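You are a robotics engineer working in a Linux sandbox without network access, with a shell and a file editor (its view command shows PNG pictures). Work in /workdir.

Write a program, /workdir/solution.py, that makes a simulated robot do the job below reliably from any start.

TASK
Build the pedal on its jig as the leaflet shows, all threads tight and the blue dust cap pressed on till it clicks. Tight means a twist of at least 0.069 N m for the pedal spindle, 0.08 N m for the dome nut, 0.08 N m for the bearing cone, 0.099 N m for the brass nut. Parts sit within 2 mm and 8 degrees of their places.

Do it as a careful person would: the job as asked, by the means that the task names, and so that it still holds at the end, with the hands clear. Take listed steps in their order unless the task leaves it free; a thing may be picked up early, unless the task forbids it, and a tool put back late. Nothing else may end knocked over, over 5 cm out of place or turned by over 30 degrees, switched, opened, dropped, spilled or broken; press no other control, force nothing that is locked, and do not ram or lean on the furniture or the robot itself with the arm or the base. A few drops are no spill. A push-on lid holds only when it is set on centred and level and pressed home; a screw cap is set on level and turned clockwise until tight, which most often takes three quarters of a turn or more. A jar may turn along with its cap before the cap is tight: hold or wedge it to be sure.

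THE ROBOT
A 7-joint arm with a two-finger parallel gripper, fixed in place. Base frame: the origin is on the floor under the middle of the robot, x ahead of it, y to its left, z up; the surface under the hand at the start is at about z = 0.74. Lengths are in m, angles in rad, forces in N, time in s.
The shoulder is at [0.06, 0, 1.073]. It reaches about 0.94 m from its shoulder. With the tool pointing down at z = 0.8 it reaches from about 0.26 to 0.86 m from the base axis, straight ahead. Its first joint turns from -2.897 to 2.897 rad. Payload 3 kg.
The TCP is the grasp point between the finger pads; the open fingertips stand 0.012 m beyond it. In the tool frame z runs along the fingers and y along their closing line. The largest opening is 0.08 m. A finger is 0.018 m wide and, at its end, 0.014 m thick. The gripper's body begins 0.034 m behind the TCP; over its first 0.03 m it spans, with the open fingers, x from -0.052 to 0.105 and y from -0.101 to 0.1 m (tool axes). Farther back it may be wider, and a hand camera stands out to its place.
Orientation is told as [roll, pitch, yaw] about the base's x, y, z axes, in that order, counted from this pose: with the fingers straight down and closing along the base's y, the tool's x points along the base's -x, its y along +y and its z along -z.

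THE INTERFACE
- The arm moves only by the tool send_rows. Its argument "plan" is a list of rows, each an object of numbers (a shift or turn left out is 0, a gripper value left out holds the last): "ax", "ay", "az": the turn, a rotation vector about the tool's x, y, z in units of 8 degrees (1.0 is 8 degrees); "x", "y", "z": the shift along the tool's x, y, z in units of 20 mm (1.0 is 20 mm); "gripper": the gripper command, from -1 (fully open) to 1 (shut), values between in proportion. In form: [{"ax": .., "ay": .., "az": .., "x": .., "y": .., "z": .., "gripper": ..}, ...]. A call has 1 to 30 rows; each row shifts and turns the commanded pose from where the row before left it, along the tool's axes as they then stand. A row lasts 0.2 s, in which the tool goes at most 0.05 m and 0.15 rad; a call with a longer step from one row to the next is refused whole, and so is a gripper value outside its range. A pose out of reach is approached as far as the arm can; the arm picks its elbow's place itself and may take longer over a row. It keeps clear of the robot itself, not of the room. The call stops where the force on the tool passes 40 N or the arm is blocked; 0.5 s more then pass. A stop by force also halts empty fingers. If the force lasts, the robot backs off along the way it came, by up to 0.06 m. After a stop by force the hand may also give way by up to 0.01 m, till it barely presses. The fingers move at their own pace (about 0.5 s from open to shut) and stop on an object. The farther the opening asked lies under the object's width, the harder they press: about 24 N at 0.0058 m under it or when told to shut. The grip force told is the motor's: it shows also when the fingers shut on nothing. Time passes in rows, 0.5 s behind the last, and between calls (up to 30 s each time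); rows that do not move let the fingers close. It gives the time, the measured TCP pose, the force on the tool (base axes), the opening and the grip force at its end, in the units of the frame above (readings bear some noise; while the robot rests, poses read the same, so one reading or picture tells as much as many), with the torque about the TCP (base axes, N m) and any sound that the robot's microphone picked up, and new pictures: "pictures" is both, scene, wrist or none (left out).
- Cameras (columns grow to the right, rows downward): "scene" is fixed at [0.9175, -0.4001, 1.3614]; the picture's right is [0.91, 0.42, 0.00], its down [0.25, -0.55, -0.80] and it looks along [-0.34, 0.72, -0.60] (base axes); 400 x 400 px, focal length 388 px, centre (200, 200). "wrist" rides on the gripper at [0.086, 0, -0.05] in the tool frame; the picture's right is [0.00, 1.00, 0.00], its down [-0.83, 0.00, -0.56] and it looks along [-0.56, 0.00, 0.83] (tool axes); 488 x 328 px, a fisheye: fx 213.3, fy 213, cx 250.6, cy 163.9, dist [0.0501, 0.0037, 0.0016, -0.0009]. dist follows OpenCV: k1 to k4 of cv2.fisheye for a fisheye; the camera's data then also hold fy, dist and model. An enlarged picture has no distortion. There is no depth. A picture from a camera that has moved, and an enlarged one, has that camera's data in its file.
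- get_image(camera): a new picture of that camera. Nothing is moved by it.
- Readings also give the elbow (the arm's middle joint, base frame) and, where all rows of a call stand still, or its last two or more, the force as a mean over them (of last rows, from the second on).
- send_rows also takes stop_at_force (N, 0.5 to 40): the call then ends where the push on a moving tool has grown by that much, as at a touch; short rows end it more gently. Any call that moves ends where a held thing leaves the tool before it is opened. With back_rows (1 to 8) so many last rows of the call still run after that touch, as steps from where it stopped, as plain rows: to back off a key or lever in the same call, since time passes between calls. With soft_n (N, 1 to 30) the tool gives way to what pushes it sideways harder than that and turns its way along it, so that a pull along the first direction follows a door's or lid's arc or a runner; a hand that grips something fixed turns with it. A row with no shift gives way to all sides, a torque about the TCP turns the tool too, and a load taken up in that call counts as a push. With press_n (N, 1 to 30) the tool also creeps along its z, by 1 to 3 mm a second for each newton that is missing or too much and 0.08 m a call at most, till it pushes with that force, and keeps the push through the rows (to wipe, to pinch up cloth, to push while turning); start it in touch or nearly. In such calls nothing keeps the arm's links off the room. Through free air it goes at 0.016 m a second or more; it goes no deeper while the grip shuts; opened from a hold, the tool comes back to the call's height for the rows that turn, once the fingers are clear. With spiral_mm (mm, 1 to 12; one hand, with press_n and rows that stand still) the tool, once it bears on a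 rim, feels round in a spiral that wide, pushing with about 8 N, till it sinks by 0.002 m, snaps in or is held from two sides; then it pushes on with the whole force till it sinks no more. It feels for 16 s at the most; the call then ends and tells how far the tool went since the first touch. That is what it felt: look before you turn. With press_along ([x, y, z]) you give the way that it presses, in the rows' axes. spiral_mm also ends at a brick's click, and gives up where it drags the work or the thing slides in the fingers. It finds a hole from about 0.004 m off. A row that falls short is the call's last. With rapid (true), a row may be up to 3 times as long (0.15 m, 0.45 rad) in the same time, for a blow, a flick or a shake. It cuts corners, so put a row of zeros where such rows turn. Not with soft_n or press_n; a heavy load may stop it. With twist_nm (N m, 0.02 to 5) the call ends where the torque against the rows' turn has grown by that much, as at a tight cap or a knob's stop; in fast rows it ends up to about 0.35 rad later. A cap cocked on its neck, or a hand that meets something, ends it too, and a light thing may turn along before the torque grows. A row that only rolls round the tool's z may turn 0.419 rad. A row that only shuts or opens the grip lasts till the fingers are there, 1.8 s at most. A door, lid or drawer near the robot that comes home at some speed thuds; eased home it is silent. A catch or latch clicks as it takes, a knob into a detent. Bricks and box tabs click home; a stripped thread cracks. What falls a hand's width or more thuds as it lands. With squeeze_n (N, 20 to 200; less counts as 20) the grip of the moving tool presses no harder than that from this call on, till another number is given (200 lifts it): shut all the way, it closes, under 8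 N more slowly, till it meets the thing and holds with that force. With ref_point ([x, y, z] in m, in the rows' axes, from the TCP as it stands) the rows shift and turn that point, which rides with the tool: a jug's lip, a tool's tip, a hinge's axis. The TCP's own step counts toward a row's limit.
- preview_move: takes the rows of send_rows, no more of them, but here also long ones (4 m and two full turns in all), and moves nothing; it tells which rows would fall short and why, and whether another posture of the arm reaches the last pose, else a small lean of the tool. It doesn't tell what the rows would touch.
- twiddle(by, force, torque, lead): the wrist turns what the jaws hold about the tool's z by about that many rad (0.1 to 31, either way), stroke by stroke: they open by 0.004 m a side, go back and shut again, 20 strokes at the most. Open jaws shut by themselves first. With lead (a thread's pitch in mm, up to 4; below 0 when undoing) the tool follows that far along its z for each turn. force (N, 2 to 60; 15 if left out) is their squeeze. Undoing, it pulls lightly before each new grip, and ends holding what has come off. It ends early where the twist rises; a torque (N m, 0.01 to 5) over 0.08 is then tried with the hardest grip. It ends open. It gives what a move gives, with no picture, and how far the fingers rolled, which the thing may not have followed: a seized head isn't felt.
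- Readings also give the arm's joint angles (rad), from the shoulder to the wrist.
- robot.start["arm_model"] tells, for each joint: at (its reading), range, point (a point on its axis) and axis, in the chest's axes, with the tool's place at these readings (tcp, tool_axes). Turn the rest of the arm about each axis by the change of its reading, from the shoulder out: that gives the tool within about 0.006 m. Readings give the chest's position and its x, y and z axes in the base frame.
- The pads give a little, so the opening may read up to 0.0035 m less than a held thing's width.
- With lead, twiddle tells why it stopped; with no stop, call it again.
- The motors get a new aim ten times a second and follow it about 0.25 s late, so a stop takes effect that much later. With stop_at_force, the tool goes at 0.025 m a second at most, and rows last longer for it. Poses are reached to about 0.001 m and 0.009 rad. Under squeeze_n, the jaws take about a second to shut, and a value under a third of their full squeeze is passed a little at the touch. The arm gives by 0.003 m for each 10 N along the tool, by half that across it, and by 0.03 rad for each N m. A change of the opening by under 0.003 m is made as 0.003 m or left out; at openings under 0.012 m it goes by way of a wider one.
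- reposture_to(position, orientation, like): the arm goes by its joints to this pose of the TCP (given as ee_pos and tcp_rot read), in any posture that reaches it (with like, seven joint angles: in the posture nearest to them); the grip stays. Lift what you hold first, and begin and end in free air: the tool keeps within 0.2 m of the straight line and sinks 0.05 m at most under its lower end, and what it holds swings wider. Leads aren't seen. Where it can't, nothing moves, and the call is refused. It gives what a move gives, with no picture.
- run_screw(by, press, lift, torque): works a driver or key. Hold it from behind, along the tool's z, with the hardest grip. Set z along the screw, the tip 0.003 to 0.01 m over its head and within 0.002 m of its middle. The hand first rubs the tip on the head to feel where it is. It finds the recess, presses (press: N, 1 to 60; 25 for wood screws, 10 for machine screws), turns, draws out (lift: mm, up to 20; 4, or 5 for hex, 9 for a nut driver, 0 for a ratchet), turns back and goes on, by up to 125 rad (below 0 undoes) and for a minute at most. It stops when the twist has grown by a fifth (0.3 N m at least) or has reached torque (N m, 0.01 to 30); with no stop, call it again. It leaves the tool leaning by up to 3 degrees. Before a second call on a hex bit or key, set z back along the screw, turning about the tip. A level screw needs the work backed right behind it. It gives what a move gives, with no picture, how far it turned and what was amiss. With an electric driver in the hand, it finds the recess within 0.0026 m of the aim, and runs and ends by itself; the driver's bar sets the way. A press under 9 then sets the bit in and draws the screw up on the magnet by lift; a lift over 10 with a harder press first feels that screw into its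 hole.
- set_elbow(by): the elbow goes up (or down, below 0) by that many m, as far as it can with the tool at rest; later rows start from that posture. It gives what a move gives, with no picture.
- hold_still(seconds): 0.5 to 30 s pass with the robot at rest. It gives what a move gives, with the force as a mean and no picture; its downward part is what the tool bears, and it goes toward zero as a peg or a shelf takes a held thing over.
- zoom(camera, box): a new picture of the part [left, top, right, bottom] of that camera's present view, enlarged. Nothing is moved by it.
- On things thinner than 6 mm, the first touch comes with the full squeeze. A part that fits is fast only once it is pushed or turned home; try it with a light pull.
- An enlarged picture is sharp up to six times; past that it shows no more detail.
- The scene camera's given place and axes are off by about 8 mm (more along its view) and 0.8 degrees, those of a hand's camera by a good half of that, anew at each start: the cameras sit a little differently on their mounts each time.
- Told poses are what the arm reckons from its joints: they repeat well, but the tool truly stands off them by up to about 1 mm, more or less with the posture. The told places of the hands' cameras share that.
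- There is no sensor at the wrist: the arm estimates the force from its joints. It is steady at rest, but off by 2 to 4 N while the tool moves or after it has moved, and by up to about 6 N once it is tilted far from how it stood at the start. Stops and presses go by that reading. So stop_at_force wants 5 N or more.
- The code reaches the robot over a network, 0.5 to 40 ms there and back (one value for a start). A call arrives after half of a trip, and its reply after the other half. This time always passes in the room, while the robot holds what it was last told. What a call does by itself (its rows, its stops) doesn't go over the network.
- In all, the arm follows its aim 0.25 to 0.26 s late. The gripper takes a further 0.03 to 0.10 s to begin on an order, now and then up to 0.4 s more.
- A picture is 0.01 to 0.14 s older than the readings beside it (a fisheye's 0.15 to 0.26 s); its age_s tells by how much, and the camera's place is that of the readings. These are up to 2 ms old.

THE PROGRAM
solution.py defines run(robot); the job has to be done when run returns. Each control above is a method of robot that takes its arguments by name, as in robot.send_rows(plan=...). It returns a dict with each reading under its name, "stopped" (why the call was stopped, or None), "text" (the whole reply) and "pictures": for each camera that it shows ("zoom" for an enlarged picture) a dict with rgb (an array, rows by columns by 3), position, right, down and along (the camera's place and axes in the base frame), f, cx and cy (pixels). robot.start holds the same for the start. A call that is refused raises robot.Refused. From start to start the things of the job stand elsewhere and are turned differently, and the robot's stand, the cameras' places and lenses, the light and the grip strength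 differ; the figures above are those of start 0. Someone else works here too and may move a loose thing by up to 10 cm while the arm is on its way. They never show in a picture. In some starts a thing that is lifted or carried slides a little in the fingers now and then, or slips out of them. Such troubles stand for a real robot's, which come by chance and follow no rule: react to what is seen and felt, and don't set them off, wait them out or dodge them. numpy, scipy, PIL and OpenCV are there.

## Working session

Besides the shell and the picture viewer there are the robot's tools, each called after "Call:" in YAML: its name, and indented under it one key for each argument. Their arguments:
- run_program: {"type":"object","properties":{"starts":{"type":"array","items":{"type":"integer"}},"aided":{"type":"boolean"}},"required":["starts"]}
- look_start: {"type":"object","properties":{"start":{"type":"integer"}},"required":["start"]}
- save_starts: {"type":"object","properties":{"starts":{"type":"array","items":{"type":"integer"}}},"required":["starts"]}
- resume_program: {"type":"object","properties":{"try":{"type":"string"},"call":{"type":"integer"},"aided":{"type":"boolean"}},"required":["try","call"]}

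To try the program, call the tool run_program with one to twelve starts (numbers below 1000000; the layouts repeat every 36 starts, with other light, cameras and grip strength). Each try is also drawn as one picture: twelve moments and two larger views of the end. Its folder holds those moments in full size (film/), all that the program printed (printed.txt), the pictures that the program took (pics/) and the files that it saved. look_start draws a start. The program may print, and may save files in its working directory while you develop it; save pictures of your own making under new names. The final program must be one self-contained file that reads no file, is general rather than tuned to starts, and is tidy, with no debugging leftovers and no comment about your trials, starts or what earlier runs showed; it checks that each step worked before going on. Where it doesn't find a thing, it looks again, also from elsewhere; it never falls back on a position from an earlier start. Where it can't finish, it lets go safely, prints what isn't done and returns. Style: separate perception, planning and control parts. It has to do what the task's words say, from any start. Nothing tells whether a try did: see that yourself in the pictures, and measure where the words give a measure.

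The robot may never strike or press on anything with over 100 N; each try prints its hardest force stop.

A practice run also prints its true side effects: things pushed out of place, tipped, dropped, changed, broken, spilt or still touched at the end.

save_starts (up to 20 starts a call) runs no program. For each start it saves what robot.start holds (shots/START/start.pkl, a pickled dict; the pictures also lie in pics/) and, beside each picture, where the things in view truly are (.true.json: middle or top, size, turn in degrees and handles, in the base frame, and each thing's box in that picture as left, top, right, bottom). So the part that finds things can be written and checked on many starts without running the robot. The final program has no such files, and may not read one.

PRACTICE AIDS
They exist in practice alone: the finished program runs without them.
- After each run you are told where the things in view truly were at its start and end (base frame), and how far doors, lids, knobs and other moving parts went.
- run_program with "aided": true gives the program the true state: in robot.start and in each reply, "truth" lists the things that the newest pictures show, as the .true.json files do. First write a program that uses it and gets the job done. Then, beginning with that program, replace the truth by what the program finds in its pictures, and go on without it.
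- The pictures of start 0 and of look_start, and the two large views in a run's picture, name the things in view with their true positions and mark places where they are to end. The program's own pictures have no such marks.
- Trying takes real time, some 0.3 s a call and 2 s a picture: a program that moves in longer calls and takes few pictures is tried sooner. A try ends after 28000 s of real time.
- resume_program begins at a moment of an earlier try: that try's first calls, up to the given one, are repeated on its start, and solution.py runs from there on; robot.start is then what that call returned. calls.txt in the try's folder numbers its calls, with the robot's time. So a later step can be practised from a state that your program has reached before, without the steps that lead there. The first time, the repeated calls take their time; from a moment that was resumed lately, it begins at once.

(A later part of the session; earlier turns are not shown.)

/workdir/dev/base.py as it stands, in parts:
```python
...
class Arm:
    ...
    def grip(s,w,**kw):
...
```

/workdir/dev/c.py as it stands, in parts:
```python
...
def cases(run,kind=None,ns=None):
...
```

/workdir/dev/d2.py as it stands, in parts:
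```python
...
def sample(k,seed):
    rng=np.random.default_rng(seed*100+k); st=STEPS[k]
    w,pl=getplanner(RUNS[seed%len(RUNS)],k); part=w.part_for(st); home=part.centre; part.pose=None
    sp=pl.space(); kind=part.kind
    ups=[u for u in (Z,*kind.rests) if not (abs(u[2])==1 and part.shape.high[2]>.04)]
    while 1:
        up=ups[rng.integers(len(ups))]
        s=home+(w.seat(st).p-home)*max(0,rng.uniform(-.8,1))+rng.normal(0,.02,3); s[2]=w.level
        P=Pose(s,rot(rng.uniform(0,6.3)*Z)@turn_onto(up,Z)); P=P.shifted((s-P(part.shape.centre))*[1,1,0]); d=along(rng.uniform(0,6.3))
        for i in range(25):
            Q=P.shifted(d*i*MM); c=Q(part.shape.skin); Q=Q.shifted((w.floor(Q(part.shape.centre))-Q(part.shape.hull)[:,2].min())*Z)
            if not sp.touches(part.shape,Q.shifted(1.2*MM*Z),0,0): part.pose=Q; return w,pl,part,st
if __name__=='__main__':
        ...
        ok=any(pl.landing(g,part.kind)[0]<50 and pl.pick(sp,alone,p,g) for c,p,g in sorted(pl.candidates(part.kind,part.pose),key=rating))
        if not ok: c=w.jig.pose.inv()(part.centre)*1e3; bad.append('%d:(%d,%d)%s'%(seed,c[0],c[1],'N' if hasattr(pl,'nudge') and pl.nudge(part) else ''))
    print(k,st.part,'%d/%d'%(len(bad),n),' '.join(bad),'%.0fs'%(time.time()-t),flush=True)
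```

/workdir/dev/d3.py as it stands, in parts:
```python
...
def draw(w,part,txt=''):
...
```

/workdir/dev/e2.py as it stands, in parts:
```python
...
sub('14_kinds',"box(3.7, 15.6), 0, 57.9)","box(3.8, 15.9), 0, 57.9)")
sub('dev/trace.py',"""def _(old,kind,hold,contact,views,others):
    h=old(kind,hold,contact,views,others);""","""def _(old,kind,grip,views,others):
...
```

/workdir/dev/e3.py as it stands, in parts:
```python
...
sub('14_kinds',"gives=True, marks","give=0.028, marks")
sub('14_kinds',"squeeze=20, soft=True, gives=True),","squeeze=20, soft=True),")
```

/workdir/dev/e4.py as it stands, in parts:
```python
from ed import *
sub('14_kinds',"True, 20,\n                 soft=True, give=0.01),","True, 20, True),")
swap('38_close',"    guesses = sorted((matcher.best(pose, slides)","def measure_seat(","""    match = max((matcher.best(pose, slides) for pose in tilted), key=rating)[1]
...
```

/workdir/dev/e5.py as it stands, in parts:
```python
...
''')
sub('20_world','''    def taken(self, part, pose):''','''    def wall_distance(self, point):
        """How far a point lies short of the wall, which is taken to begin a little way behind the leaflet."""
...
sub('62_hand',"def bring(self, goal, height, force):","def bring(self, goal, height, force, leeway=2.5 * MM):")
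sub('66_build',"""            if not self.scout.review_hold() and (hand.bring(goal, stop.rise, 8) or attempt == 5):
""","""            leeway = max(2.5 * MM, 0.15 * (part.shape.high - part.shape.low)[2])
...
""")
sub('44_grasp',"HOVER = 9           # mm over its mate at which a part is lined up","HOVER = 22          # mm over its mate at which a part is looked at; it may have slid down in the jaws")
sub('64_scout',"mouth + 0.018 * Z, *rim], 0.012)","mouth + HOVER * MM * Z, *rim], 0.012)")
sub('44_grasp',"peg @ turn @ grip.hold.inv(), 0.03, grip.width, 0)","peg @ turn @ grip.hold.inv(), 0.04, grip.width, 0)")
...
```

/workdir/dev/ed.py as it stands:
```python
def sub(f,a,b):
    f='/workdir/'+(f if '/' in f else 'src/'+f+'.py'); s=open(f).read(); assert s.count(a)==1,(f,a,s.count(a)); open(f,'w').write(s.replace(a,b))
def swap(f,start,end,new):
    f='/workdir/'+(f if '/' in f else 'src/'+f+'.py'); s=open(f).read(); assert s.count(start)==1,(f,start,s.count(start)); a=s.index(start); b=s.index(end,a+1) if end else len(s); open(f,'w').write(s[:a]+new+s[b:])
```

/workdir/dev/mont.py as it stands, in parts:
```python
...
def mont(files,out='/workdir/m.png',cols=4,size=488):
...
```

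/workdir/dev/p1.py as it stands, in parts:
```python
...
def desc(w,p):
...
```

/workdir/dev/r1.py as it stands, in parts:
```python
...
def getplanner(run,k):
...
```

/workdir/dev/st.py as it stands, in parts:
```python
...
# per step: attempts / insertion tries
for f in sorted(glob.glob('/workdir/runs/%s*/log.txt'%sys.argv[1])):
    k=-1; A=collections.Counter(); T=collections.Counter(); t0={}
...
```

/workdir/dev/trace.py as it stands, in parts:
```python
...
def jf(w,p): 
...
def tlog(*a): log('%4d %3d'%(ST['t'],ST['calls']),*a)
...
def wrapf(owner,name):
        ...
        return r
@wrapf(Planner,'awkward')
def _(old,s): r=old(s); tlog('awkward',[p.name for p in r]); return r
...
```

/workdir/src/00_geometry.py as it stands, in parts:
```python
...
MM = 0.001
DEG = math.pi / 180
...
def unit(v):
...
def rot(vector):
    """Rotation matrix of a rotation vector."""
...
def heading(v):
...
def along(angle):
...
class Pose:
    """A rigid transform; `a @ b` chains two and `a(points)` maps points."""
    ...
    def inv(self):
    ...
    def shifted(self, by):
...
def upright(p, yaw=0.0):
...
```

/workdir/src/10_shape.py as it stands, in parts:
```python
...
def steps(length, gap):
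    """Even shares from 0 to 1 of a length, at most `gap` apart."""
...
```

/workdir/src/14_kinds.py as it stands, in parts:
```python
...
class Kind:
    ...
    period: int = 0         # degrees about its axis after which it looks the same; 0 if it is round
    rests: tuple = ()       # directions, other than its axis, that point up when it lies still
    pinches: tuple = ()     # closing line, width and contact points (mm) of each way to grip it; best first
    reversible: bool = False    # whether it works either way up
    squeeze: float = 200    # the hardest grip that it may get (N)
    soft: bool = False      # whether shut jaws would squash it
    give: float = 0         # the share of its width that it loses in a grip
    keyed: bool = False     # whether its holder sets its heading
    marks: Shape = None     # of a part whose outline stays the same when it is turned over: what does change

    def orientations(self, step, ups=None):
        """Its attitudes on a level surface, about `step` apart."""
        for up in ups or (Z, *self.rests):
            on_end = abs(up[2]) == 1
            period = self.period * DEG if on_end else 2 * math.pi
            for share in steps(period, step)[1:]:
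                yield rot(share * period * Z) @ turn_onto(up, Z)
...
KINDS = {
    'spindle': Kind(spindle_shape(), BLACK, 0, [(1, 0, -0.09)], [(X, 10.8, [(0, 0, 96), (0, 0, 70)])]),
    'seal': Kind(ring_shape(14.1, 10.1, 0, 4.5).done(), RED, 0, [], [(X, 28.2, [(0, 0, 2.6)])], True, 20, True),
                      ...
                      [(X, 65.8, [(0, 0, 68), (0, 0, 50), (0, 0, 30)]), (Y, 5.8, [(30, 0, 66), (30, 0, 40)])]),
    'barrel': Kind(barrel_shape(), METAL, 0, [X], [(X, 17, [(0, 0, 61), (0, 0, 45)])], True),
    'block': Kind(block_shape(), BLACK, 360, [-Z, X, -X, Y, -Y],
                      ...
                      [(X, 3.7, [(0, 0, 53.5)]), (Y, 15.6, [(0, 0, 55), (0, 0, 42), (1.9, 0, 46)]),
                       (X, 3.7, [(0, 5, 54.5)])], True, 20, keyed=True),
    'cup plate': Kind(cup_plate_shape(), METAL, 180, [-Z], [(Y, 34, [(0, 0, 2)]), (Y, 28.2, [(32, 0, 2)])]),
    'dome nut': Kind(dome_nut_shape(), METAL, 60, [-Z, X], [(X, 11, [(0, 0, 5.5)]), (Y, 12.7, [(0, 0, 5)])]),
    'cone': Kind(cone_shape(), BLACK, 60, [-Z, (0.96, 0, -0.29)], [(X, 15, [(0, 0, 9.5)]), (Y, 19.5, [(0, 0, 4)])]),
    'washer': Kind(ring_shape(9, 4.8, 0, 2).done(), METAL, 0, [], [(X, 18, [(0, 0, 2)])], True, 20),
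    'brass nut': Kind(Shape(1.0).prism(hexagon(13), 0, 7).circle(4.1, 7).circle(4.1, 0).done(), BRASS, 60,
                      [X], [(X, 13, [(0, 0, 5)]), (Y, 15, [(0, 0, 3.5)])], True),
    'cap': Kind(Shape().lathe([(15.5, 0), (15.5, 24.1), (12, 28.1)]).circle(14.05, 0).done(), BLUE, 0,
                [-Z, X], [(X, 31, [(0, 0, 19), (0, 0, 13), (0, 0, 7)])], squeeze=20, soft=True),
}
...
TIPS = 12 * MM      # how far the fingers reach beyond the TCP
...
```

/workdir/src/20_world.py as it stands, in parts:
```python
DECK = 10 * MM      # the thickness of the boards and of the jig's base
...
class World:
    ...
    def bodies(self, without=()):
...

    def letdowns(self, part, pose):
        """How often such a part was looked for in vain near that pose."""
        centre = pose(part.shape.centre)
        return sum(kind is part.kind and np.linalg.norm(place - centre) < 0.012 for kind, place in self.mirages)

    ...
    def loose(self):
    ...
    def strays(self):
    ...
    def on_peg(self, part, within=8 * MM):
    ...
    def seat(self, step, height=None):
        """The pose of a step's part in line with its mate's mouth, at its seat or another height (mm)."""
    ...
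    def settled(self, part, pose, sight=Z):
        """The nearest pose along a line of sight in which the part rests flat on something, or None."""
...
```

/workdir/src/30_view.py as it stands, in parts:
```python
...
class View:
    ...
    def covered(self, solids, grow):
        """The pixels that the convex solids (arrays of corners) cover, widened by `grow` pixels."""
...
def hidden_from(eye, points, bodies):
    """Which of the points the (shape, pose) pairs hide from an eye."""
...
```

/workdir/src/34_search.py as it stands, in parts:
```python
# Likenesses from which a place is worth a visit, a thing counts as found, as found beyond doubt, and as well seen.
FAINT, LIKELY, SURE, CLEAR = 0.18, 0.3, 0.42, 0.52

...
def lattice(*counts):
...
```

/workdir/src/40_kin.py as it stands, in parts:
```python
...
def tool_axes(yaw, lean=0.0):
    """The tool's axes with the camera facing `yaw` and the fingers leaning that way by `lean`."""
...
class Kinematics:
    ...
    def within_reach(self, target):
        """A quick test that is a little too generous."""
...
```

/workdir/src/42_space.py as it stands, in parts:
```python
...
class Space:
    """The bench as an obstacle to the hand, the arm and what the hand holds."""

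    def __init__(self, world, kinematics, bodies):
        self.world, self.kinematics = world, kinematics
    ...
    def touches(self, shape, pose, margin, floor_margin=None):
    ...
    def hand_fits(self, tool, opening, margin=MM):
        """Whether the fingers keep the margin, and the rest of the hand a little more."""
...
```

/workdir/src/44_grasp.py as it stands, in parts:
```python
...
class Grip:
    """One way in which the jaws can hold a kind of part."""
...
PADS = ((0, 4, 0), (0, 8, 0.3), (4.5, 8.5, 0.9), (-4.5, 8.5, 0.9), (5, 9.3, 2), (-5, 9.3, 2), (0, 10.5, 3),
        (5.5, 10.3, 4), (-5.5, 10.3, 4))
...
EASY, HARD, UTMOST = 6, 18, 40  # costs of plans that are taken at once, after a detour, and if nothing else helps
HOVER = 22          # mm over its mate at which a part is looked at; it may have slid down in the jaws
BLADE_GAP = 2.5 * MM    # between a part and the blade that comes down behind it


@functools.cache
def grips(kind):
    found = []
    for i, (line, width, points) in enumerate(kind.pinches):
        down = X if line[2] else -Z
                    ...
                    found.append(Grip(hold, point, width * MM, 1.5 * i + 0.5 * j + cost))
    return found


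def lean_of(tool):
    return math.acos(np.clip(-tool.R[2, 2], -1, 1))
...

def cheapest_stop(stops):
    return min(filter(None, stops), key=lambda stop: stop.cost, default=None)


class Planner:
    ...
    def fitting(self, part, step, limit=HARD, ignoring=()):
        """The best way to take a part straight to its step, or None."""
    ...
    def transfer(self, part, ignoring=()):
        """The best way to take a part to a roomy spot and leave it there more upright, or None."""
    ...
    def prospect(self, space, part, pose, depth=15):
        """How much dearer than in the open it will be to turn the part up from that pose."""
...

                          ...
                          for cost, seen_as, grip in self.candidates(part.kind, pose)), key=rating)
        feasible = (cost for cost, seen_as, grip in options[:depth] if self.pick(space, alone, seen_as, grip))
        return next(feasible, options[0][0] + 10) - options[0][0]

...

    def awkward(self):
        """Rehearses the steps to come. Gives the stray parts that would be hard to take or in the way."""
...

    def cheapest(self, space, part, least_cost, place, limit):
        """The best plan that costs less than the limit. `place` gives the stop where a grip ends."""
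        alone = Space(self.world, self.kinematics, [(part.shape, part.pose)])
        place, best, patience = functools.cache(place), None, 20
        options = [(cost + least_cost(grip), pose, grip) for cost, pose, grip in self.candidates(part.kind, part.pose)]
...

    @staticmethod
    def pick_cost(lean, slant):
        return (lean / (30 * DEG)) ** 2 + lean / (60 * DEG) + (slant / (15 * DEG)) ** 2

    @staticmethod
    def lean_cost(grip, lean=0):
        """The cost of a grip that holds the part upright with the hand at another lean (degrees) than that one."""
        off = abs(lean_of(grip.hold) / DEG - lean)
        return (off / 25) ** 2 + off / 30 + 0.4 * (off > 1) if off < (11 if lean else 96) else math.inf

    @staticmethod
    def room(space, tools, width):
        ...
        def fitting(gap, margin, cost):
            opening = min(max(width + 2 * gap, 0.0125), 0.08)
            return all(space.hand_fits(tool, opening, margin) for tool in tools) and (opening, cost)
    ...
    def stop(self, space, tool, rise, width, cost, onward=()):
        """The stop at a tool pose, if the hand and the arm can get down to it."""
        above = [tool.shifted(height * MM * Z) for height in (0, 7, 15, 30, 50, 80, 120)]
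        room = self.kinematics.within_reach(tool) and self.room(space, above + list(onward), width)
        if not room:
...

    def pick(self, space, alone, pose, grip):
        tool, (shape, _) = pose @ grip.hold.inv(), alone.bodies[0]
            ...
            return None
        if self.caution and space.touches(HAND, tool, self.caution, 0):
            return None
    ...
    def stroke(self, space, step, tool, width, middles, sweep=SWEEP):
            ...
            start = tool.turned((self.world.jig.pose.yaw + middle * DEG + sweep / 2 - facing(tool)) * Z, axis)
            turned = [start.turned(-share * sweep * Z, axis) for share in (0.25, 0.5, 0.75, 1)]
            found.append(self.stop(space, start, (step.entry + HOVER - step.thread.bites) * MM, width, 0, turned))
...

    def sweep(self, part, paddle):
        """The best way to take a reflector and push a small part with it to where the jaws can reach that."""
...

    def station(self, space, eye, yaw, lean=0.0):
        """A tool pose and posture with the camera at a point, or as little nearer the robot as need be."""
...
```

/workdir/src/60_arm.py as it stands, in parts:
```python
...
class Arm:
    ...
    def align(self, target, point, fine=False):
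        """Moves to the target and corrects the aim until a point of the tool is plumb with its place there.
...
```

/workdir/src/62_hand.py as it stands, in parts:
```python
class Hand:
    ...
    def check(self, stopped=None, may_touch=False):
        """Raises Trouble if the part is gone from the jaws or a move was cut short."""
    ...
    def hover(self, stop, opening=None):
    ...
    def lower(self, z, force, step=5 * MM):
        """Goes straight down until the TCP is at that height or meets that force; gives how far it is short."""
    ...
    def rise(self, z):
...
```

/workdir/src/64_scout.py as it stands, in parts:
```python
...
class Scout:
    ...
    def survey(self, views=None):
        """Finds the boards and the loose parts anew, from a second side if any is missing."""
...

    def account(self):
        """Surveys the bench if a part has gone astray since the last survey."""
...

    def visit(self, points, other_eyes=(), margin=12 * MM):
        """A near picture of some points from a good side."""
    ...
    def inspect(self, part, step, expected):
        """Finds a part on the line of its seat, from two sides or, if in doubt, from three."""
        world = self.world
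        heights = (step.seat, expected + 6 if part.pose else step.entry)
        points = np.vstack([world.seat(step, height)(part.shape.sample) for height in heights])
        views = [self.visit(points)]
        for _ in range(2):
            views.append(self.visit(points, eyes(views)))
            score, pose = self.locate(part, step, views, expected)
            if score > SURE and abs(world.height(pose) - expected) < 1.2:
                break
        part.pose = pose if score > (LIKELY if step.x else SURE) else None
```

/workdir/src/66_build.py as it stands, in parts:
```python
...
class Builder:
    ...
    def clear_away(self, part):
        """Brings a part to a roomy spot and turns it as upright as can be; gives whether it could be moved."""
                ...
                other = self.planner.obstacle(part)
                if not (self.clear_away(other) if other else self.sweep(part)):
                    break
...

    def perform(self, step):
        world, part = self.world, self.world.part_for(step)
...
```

```bash
cd /workdir; grep -H "line #" runs/03[89]*/log.txt runs/040*/log.txt | grep "cage s0.[3-5]\|plate s0.3\|washer s0.3\|dome nut s0.[3-5]\|cone s0.5" | sed 's/runs\///; s/\/log.txt//' | cut -c1-110 | head -50; cd dev; python3 - <<'E'
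from ed import *
sub('34_search','FAINT, LIKELY, SURE, CLEAR = 0.18, 0.3, 0.42, 0.52','FAINT, LIKELY, SURE, CLEAR, CERTAIN = 0.18, 0.3, 0.42, 0.52, 0.64')
sub('64_scout','''        """Finds a part on the line of its seat, from two sides or, if in doubt, from three."""
        world = self.world
''','''        """Finds a part on the line of its seat, from two sides or, if in doubt, from three.

        One that may have fallen anywhere has to show plainly, unless the bench was searched for it in vain.
        """
        world = self.world
        enough = (SURE if step.x else CERTAIN) if self.astray(part) else LIKELY if step.x else SURE
''')
sub('64_scout','''            if score > SURE and abs(world.height(pose) - expected) < 1.2:
                break
        part.pose = pose if score > (LIKELY if step.x else SURE) else None''','''            if score > max(enough, SURE) and abs(world.height(pose) - expected) < 1.2:
                break
        part.pose = pose if score > enough else None''')
swap('64_scout','    def account(self):','    def visit(','''    def astray(self, part):
        """Whether a part has been lost since the last survey."""
        return part.pose is None and part not in self.missing

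    def account(self):
        if any(map(self.astray, self.world.loose())):
            self.survey()

''')
# makeshift grips
sub('14_kinds','''    marks: Shape = None ''','''    makeshifts: tuple = ()  # further pinches for when it has fallen between other things
    marks: Shape = None ''')
sub('14_kinds','''[(X, 10.8, [(0, 0, 96), (0, 0, 70)])]),''','''[(X, 10.8, [(0, 0, 96), (0, 0, 70)])],
                    makeshifts=[(X, 10.8, [(0, 0, 56), (0, 0, 83), (0, 0, 42)]), (X, 14, [(0, 0, 4)]),
                                (X, 7.7, [(0, 0, 117)])]),''')
sub('14_kinds','''[(X, 17, [(0, 0, 61), (0, 0, 45)])], True),''','''[(X, 17, [(0, 0, 61), (0, 0, 45)])], True,
                   makeshifts=[(X, 17, [(0, 0, 35), (0, 0, 68)]), (Z, 70, [(0, 0, 35)])]),''')
sub('14_kinds','''True, 20, keyed=True),''','''True, 20, keyed=True,
                      makeshifts=[(Y, 15.6, [(1.9, 0, 35), (1.9, 0, 55)]), (Z, 57.9, [(1.9, 0, 28.95)])]),''')
sub('14_kinds','''(Y, 28.2, [(32, 0, 2)])]),''','''(Y, 28.2, [(32, 0, 2)])],
                      makeshifts=[(Y, 33.5, [(6, 0, 2)]), (Y, 28.2, [(22, 0, 2), (41, 0, 2)])]),''')
sub('14_kinds','''(Y, 12.7, [(0, 0, 5)])]),''','''(Y, 12.7, [(0, 0, 5)])],
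                     makeshifts=[(Z, 12, [(0, 0, 6)])]),''')
sub('14_kinds','''(Y, 19.5, [(0, 0, 4)])]),''','''(Y, 19.5, [(0, 0, 4)])],
                 makeshifts=[(Z, 12, [(0, 0, 6)])]),''')
sub('14_kinds','''(Y, 15, [(0, 0, 3.5)])], True),''','''(Y, 15, [(0, 0, 3.5)])], True,
                      makeshifts=[(Z, 7, [(0, 0, 3.5)])]),''')
sub('14_kinds','''squeeze=20, soft=True),''','''squeeze=20, soft=True,
                makeshifts=[(Z, 28.1, [(0, 0, 14)])]),''')
swap('44_grasp','    for i, (line, width, points) in enumerate(kind.pinches):','    return found\n\n\ndef lean_of','''    ranked = [*enumerate(kind.pinches), *enumerate(kind.makeshifts, 6)]
    for i, (line, width, points) in ranked:
        down = X if line[2] else -Z
        base = np.column_stack([np.cross(line, down), line, down])
        for j, point in enumerate(np.array(points) * MM):
            sides = (0, 180) if line[2] or point[:2].any() else (0,)
            for lean, side in itertools.product(range(-180, 180, 5), sides):
                R = base @ rot(lean * DEG * Y) @ rot(side * DEG * Z)
                for x, z, cost in PADS:
                    hold = Pose(point - R @ [x * MM, 0, z * MM], R).inv()
                    found.append(Grip(hold, point, width * MM, 1.5 * i + 0.5 * j + cost))
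''')
# covered parts
sub('20_world','''    def letdowns(self''','''    def covered(self, part, pose):
        """Whether another part would keep this one from being lifted straight up from that pose."""
        middle = pose(part.shape.centre)
        overhead = [(shape, other) for shape, other in self.bodies([part]) if other(shape.hull)[:, 2].min() > middle[2]]
        return hidden_from(middle + 10 * Z, pose(part.shape.core), overhead).any()

    def letdowns(self''')
sub('44_grasp','''        alone = Space(self.world, self.kinematics, [(part.shape, part.pose)])
        place, best''','''        if self.world.covered(part, part.pose):
            return None
        alone = Space(self.world, self.kinematics, [(part.shape, part.pose)])
        place, best''')
swap('44_grasp','        feasible = (cost for cost, seen_as, grip in options[:depth]','    def awkward(','''        options = list(itertools.islice((option for option in options if self.clasps(alone, *option[1:])), depth))
        feasible = (cost - options[0][0] for cost, seen_as, grip in options if self.pick(space, alone, seen_as, grip))
        return HARD if self.world.covered(part, pose) else next(feasible, HARD)

    def obstacle(self, part, step=None):
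        """Another loose part without which this one could be moved, or fitted with ease; or None."""
        world = self.world
        near = world.seat(step).p if step else part.centre
        others = world.strays() if step else [other for other in world.loose() if other.pose and not other.kind.slender]
        others = [other for other in others if other is not part and np.linalg.norm((other.centre - near)[:2]) < 0.16]
        for other in sorted(others, key=lambda other: (world.on_peg(other), np.linalg.norm(other.centre - near))):
            if self.fitting(part, step, EASY, [other]) if step else self.transfer(part, [other]):
                return other
        return None

''')
swap('44_grasp','    def pick(self, space, alone, pose, grip):','        if self.caution and','''    @staticmethod
    def clasps(alone, pose, grip):
        """Whether the hand can have that grip without meeting the part elsewhere, or the floor."""
        return alone.hand_fits(pose @ grip.hold.inv(), grip.width + 1.4 * MM, 0.4 * MM)

    def pick(self, space, alone, pose, grip):
        tool, (shape, _) = pose @ grip.hold.inv(), alone.bodies[0]
        if not (self.kinematics.within_reach(tool) and space.hand_fits(tool, grip.width + 3.6 * MM, 0.8 * MM)
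                and self.clasps(alone, pose, grip)):
            return None
''')
sub('44_grasp','opening = min(max(width + 2 * gap, 0.0125), 0.08)','opening = width and min(max(width + 2 * gap, 0.0125), 0.08)')
swap('44_grasp','    def sweep(self, part, paddle):','    def station(','''    def slides(self, space, part, means):
        """Straight slides that free a part, the cheapest first: the cost, a pose of what moves it, and the shift.

        `means` gives, for a shift, the costs and poses of the ways in which the part could be moved by that.
        """
        floor, found = self.world.floor(part.centre), []
        for angle in np.arange(0, 360, 10) * DEG:
            for length in np.arange(5, 75, 5) * MM:
                shift = length * along(angle)
                end = part.pose.shifted(shift)
                blocked = any(space.touches(part.shape, end.shifted(lift * MM * Z), 0, -DECK) for lift in (1.5, 3.5, 5.5))
                ways = not blocked and means(shift)
                if not ways:
                    break
                if np.ptp(self.world.floor(end(part.shape.centre) + 4 * MM * lattice(1, 1, 0))) < MM:
                    fall = max(floor - np.percentile(self.world.floor(end(part.shape.core)), 80), 0)
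                    dearer = self.prospect(space, part, end.shifted(-fall * Z), 500)
                    if dearer < HARD:
                        found += [(cost + dearer + 20 * length + 4 * (fall > MM), pose, shift) for cost, pose in ways]
                    if dearer < 3:
                        break
        return sorted(found, key=rating)

    def sweep(self, part, paddle):
        """The best way to take a reflector and push a small part with it to where the jaws can reach that."""
        space, blade = self.space([part, paddle]), paddle.shape

        def blades(shift):
            way, length, height = unit(shift), np.linalg.norm(shift) + BLADE_GAP, self.world.floor(part.centre) + 1.5 * MM
            rear = ((part.pose(part.shape.hull) - part.centre) @ way).min() - BLADE_GAP - blade.high[0]
            behind = upright([*(part.centre + rear * way)[:2], height], heading(way))
            starts = [(abs(off) / 2, behind @ Pose(off * MM * Y)) for off in (0, 2, -2, 4, -4)]
            return [(cost, start) for cost, start in starts if not any(
                space.touches(blade, start.shifted(share * length * way), MM, 0) for share in steps(length, 4 * MM))]

        def push(grip, cost, start, shift):
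            tool, stroke = start @ grip.hold.inv(), shift + BLADE_GAP * unit(shift)
            return self.stop(space, tool, 0.025, grip.width, cost, [tool.shifted(share * stroke) for share in QUARTERS])

        def place(grip):
            stops = (push(grip, cost, start @ turn, shift) for cost, start, shift in slides for turn in paddle.kind.turns)
            return cheapest_stop(itertools.islice(filter(None, stops), 4))

        slides = self.slides(space, part, blades)
        return self.cheapest(self.space([paddle]), paddle, lambda grip: slides[0][0], place, UTMOST) if slides else None

    def drag(self, part):
        """The best stop from which the shut fingertips can draw a part along to where the jaws can reach it."""
        space = self.space([part])
        presses = [(cost, tool) for cost, tool in sorted(self.presses(part), key=rating)
                   if self.kinematics.within_reach(tool) and self.room(space, shaft(tool), 0)]

        def fingers(shift):
            free = ((cost, tool) for cost, tool in presses
                    if all(space.hand_fits(tool.shifted(share * shift), 0) for share in QUARTERS[::-1]))
            return list(itertools.islice(free, 8))

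        stops = (self.stop(space, tool, 0.02, 0, cost, [tool.shifted(share * shift) for share in QUARTERS])
                 for cost, tool, shift in self.slides(space, part, fingers) if self.room(space, shaft(tool.shifted(shift)), 0))
        return cheapest_stop(itertools.islice(filter(None, stops), 40))

    def presses(self, part):
        """The costs and poses with which the shut fingertips rest on top of a part."""
        alone, skin = Space(self.world, self.kinematics, [(part.shape, part.pose)]), part.pose(part.shape.skin)
        size = part.shape.high - part.shape.low
        length = part.pose.R[:, size.argmax()] * (size.max() - 8 * MM)
        for share in steps(np.linalg.norm(length), 0.015) - 0.5:
            spot = part.centre + share * length
            top = skin[np.argmax(skin[:, 2] - 0.3 * np.linalg.norm((skin - spot)[:, :2], axis=1))]
            for yaw, lean, aside in itertools.product(np.arange(0, 360, 15) * DEG, (0, 15, -15, 30, -30, -45), (0, 1, -1)):
                R = tool_axes(yaw, lean * DEG)
                tool = Pose(top - R @ [8.4 * MM * np.sign(-R[2, 0].round(3)), 0.01 * aside, TIPS], R)
                if alone.hand_fits(tool.shifted(MM * Z), 0, 0.1 * MM):
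                    yield 2 * abs(share) + 2 * abs(aside) + self.pick_cost(abs(lean) * DEG, 0), tool

''')
sub('44_grasp','''def cheapest_stop(stops):''','''def shaft(tool):
    """Poses on the straight way down to one."""
    return [tool.shifted(height * MM * Z) for height in (0, 7, 15, 30, 50, 80, 120)]


def cheapest_stop(stops):''')
sub('44_grasp','''        above = [tool.shifted(height * MM * Z) for height in (0, 7, 15, 30, 50, 80, 120)]
        room = self.kinematics.within_reach(tool) and self.room(space, above + list(onward), width)''','''        room = self.kinematics.within_reach(tool) and self.room(space, shaft(tool) + list(onward), width)''')
sub('44_grasp','for share in (0.25, 0.5, 0.75, 1)]','for share in QUARTERS]')
sub('44_grasp','''BLADE_GAP = 2.5 * MM    # between a part and the blade that comes down behind it
''','''BLADE_GAP = 2.5 * MM    # between a part and the blade that comes down behind it
QUARTERS = (0.25, 0.5, 0.75, 1)
''')
sub('66_build','self.clear_away(other) if other else self.sweep(part)','self.clear_away(other) if other else self.sweep(part) or self.drag(part)')
sub('66_build','''    def perform(self, step):''','''    def drag(self, part):
        """Draws a part out of a corner under the shut fingertips; gives whether there was a way."""
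        arm, hand, stop = self.arm, self.hand, self.planner.drag(part)
        if stop is None:
            return False
        hand.hover(stop, 0)
        self.planner.failures.append(stop.tool)
        hand.check(arm.align(stop.tool.shifted(stop.rise * Z), TIPS * Z))
        if hand.lower(stop.tool.p[2] - 5 * MM, 6, 2 * MM) < 8 * MM:
            start = arm.pose.p
            hand.check(arm.shift(stop.onward[-1].p - stop.tool.p, 3 * MM, stop_at_force=12), may_touch=True)
            part.pose = part.pose.shifted(arm.pose.p - start)
            part.pose = self.world.settled(part, part.pose) or part.pose
        hand.rise(stop.tool.p[2] + stop.rise)
        return True

    def perform(self, step):''')
sub('dev/d2.py',"ok=any(","ok=not w.covered(part,part.pose) and any(")
sub('dev/d2.py',"hasattr(pl,'nudge') and pl.nudge(part)","pl.drag(part)")
sub('dev/d2.py',"if not sp.touches(part.shape,Q.shifted(1.2*MM*Z),0,0)","if not any(sp.touches(part.shape,Q.shifted(h*MM*Z),0,0) for h in (1.2,3,5))")
sub('dev/trace.py',"@wrapf(Planner,'awkward')","""@wrapf(Planner,'drag')
def _(old,s,part):
    t=time.process_time(); r=old(s,part); tlog(' plan drag',part.name,r and ('c%.1f'%r.cost,jf(s.world,r.tool),jf(s.world,r.onward[-1])),'%.1fs'%(time.process_time()-t)); return r
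@wrapf(Planner,'awkward')""")
E
cat > d4.py <<'E'
from d3 import *
ims=[]
for a in sys.argv[1:]:
    run,k,n=a.split(':'); run=run.replace('/','_start'); w,pl=getplanner(run,int(k)); c=next(cases(run,ns=[int(n)])); w=c['w']; pl.world=w; part=c['part']; part.pose=c['out']
    t=time.time(); p=pl.transfer(part); print(a,part.name,'covered',w.covered(part,part.pose),desc(w,p),'%.0fs'%(time.time()-t)); ims.append(draw(w,part,a))
    if not p:
        t=time.time(); o=pl.obstacle(part); print('   obstacle',o and o.name,'%.0fs'%(time.time()-t))
        t=time.time(); r=pl.drag(part); print('   drag',r and ('c%.1f'%r.cost,jf(w,r.tool),jf(w,r.onward[-1])),'%.0fs'%(time.time()-t),flush=True)
from mont import mont; mont(ims,cols=5,size=300)
E
OMP_NUM_THREADS=1 timeout 550 python3 d4.py 040/252:9:84 040/268:9:85 040/262:14:134 040/253:7:77 040/267:7:59 040/269:0:14 040/264:9:105
```

```text
038_start180:1164 651  line #90 cage s0.36 (-0.0 0.8 140.0 y0.1 t0.1) exp 140.0 0.2s
038_start180:1167 654  line #91 cage s0.43 (0.3 0.9 140.4 y-0.1 t0.7) exp 140.0 0.3s
038_start184:1454 852  line #115 cage s0.39 (-1.4 6.8 146.4 y-0.8 t3.1) exp 140.0 0.3s
038_start184:1539 959  line #122 cage s0.47 (-1.6 -1.1 142.8 y-0.6 t1.6) exp 140.0 0.4s
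038_start185:1334 790  line #111 cage s0.36 (0.6 1.1 141.0 y-0.0 t1.1) exp 140.0 0.4s
038_start186:1573 926  line #132 cage s0.39 (-0.2 1.4 140.0 y-0.3 t0.1) exp 140.0 0.2s
038_start186:1576 929  line #133 cage s0.38 (0.2 1.4 140.0 y-0.7 t0.2) exp 140.0 0.3s
038_start190: 993 654  line #91 dome nut s0.33 (29.9 -1.9 142.4 y33.6 t1.3) exp 142.1 0.4s
038_start190:1018 663  line #92 dome nut s0.40 (29.3 -1.4 140.6 y33.8 t0.2) exp 140.4 0.5s
038_start190:1024 667  line #93 dome nut s0.38 (29.9 -1.1 140.5 y33.9 t0.3) exp 140.2 0.5s
038_start190:1253 780  line #108 cage s0.41 (1.1 1.0 140.8 y0.7 t2.7) exp 140.0 0.2s
038_start190:1257 783  line #109 cage s0.33 (1.3 1.1 140.0 y-1.6 t0.1) exp 140.0 0.3s
038_start190:1371 856  line #120 cone s0.59 (-0.1 0.0 143.3 y33.5 t0.2) exp 143.7 0.6s
038_start199:1167 674  line #95 cage s0.37 (0.6 1.3 140.0 y-0.1 t0.1) exp 140.0 0.2s
038_start199:1171 677  line #96 cage s0.37 (0.7 1.1 140.0 y-1.6 t0.1) exp 140.0 0.3s
039_start218:1603 906  line #122 cage s0.59 (0.7 0.9 140.2 y0.4 t0.2) exp 140.2 1.1s
039_start219:1165 622  line #84 cage s0.45 (0.8 0.5 140.2 y0.0 t0.0) exp 140.2 1.1s
039_start220:1588 934  line #120 cage s0.45 (0.8 0.9 140.2 y0.5 t0.1) exp 140.2 1.1s
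039_start221:1186 661  line #90 dome nut s0.39 (30.2 -0.8 141.7 y-24.7 t0.1) exp 142.5 0.6s
039_start221:1204 668  line #91 dome nut s0.40 (30.6 -1.0 140.6 y33.9 t0.2) exp 140.4 0.6s
039_start221:1210 672  line #92 dome nut s0.40 (30.4 -1.0 140.2 y34.1 t0.1) exp 140.3 0.8s
039_start225:1230 663  line #92 cage s0.55 (0.8 0.4 140.2 y0.2 t0.1) exp 140.2 1.0s
039_start230:1243 665  line #92 cage s0.55 (0.3 0.5 140.2 y0.3 t0.1) exp 140.2 1.1s
040_start254:1717 1007  line #130 cage s0.59 (0.7 0.6 140.2 y-0.6 t0.1) exp 140.2 1.2s
040_start259:1315 701  line #96 cup plate s0.36 (0.5 0.9 137.0 y0.3 t0.0) exp 137.0 2.2s
040_start259:1321 704  line #97 cup plate s0.36 (0.8 1.0 137.0 y0.3 t0.0) exp 137.0 2.9s
040_start259:2032 1056  line #143 washer s0.39 (1.5 -0.3 154.5 y0.0 t0.0) exp 154.5 1.1s
040_start259:2037 1059  line #144 washer s0.39 (0.1 -0.2 154.5 y0.0 t0.0) exp 154.5 1.4s
040_start262:1717 946  line #130 washer s0.39 (2.0 6.9 172.6 y0.0 t18.8) exp 154.5 0.6s
040_start262:1721 949  line #131 washer s0.30 (-0.5 0.6 154.5 y0.0 t0.0) exp 154.5 1.2s
040_start271:1350 785  line #109 cone s0.50 (0.1 -0.1 141.8 y39.4 t0.1) exp 142.6 1.3s
040/252:9:84 cup plate covered False c16.6 (g14.0 p2.3 s0.4) w28 pad[ 0.  10.5] pick f165 l0 o36 > f125 l0 z1.0 t0 o38 3s
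040/268:9:85 cup plate covered False NONE 0s
   obstacle None 0s
   drag ('c3.0', '(-199.0 -110.3 27.7 y-60.0 t180.0)', '(-167.3 -95.5 27.7 y-60.0 t180.0)') 15s
040/262:14:134 washer covered False c5.9 (g3.0 p2.5 s0.4) w18 pad[ 0.  10.5] pick f135 l0 o26 > f107 l0 z1.0 t0 o28 2s
040/253:7:77 reflector covered True NONE 0s
   obstacle None 0s
   drag None 4s
040/267:7:59 reflector covered True NONE 0s
   obstacle None 0s
   drag ('c16.0', '(76.2 -22.7 27.9 y-165.0 t165.0)', '(96.7 -37.0 27.9 y-165.0 t165.0)') 19s
040/269:0:14 spindle covered False c30.7 (g11.4 p0.7 s18.7) w14 pad[-4.5  8.5] pick f-23 l-5 o24 > f179 l-10 z15.3 t95 o24 17s
040/264:9:105 cup plate covered False c36.1 (g2.0 p0.0 s34.1) w34 pad[5.  9.3] pick f83 l0 o44 > f157 l0 z6.1 t180 o44 1s
```

```bash
cd /workdir && ls && wc -l src/*.py && cat dev/mk.sh
```

```text
__pycache__
data
dev
log.txt
m.png
m2.png
pics
runs
shots
solution.py
src
start0
   111 src/00_geometry.py
   181 src/10_shape.py
   150 src/12_models.py
   112 src/14_kinds.py
    63 src/16_steps.py
   156 src/20_world.py
   175 src/30_view.py
   240 src/32_fit.py
   148 src/34_search.py
   169 src/36_bench.py
   108 src/38_close.py
   110 src/40_kin.py
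   141 src/42_space.py
   484 src/44_grasp.py
   143 src/60_arm.py
   103 src/62_hand.py
   207 src/64_scout.py
   320 src/66_build.py
  3121 total
#!/bin/bash
# usage: mk.sh 'python line' -> dev solution.py (src + tracing)
cd /workdir
( cat src/*.py; echo; echo "import os,pickle,time,json"; echo "np.set_printoptions(precision=3,suppress=True,linewidth=200)"; sed -n '4,6p' dev/x.py; echo 'N=[0]; T0=time.time(); cv2.setNumThreads(1)'; cat dev/trace.py; echo "$1" ) > solution.py
python3 -m py_compile solution.py && python3 -m pyflakes solution.py 2>/dev/null | head
```

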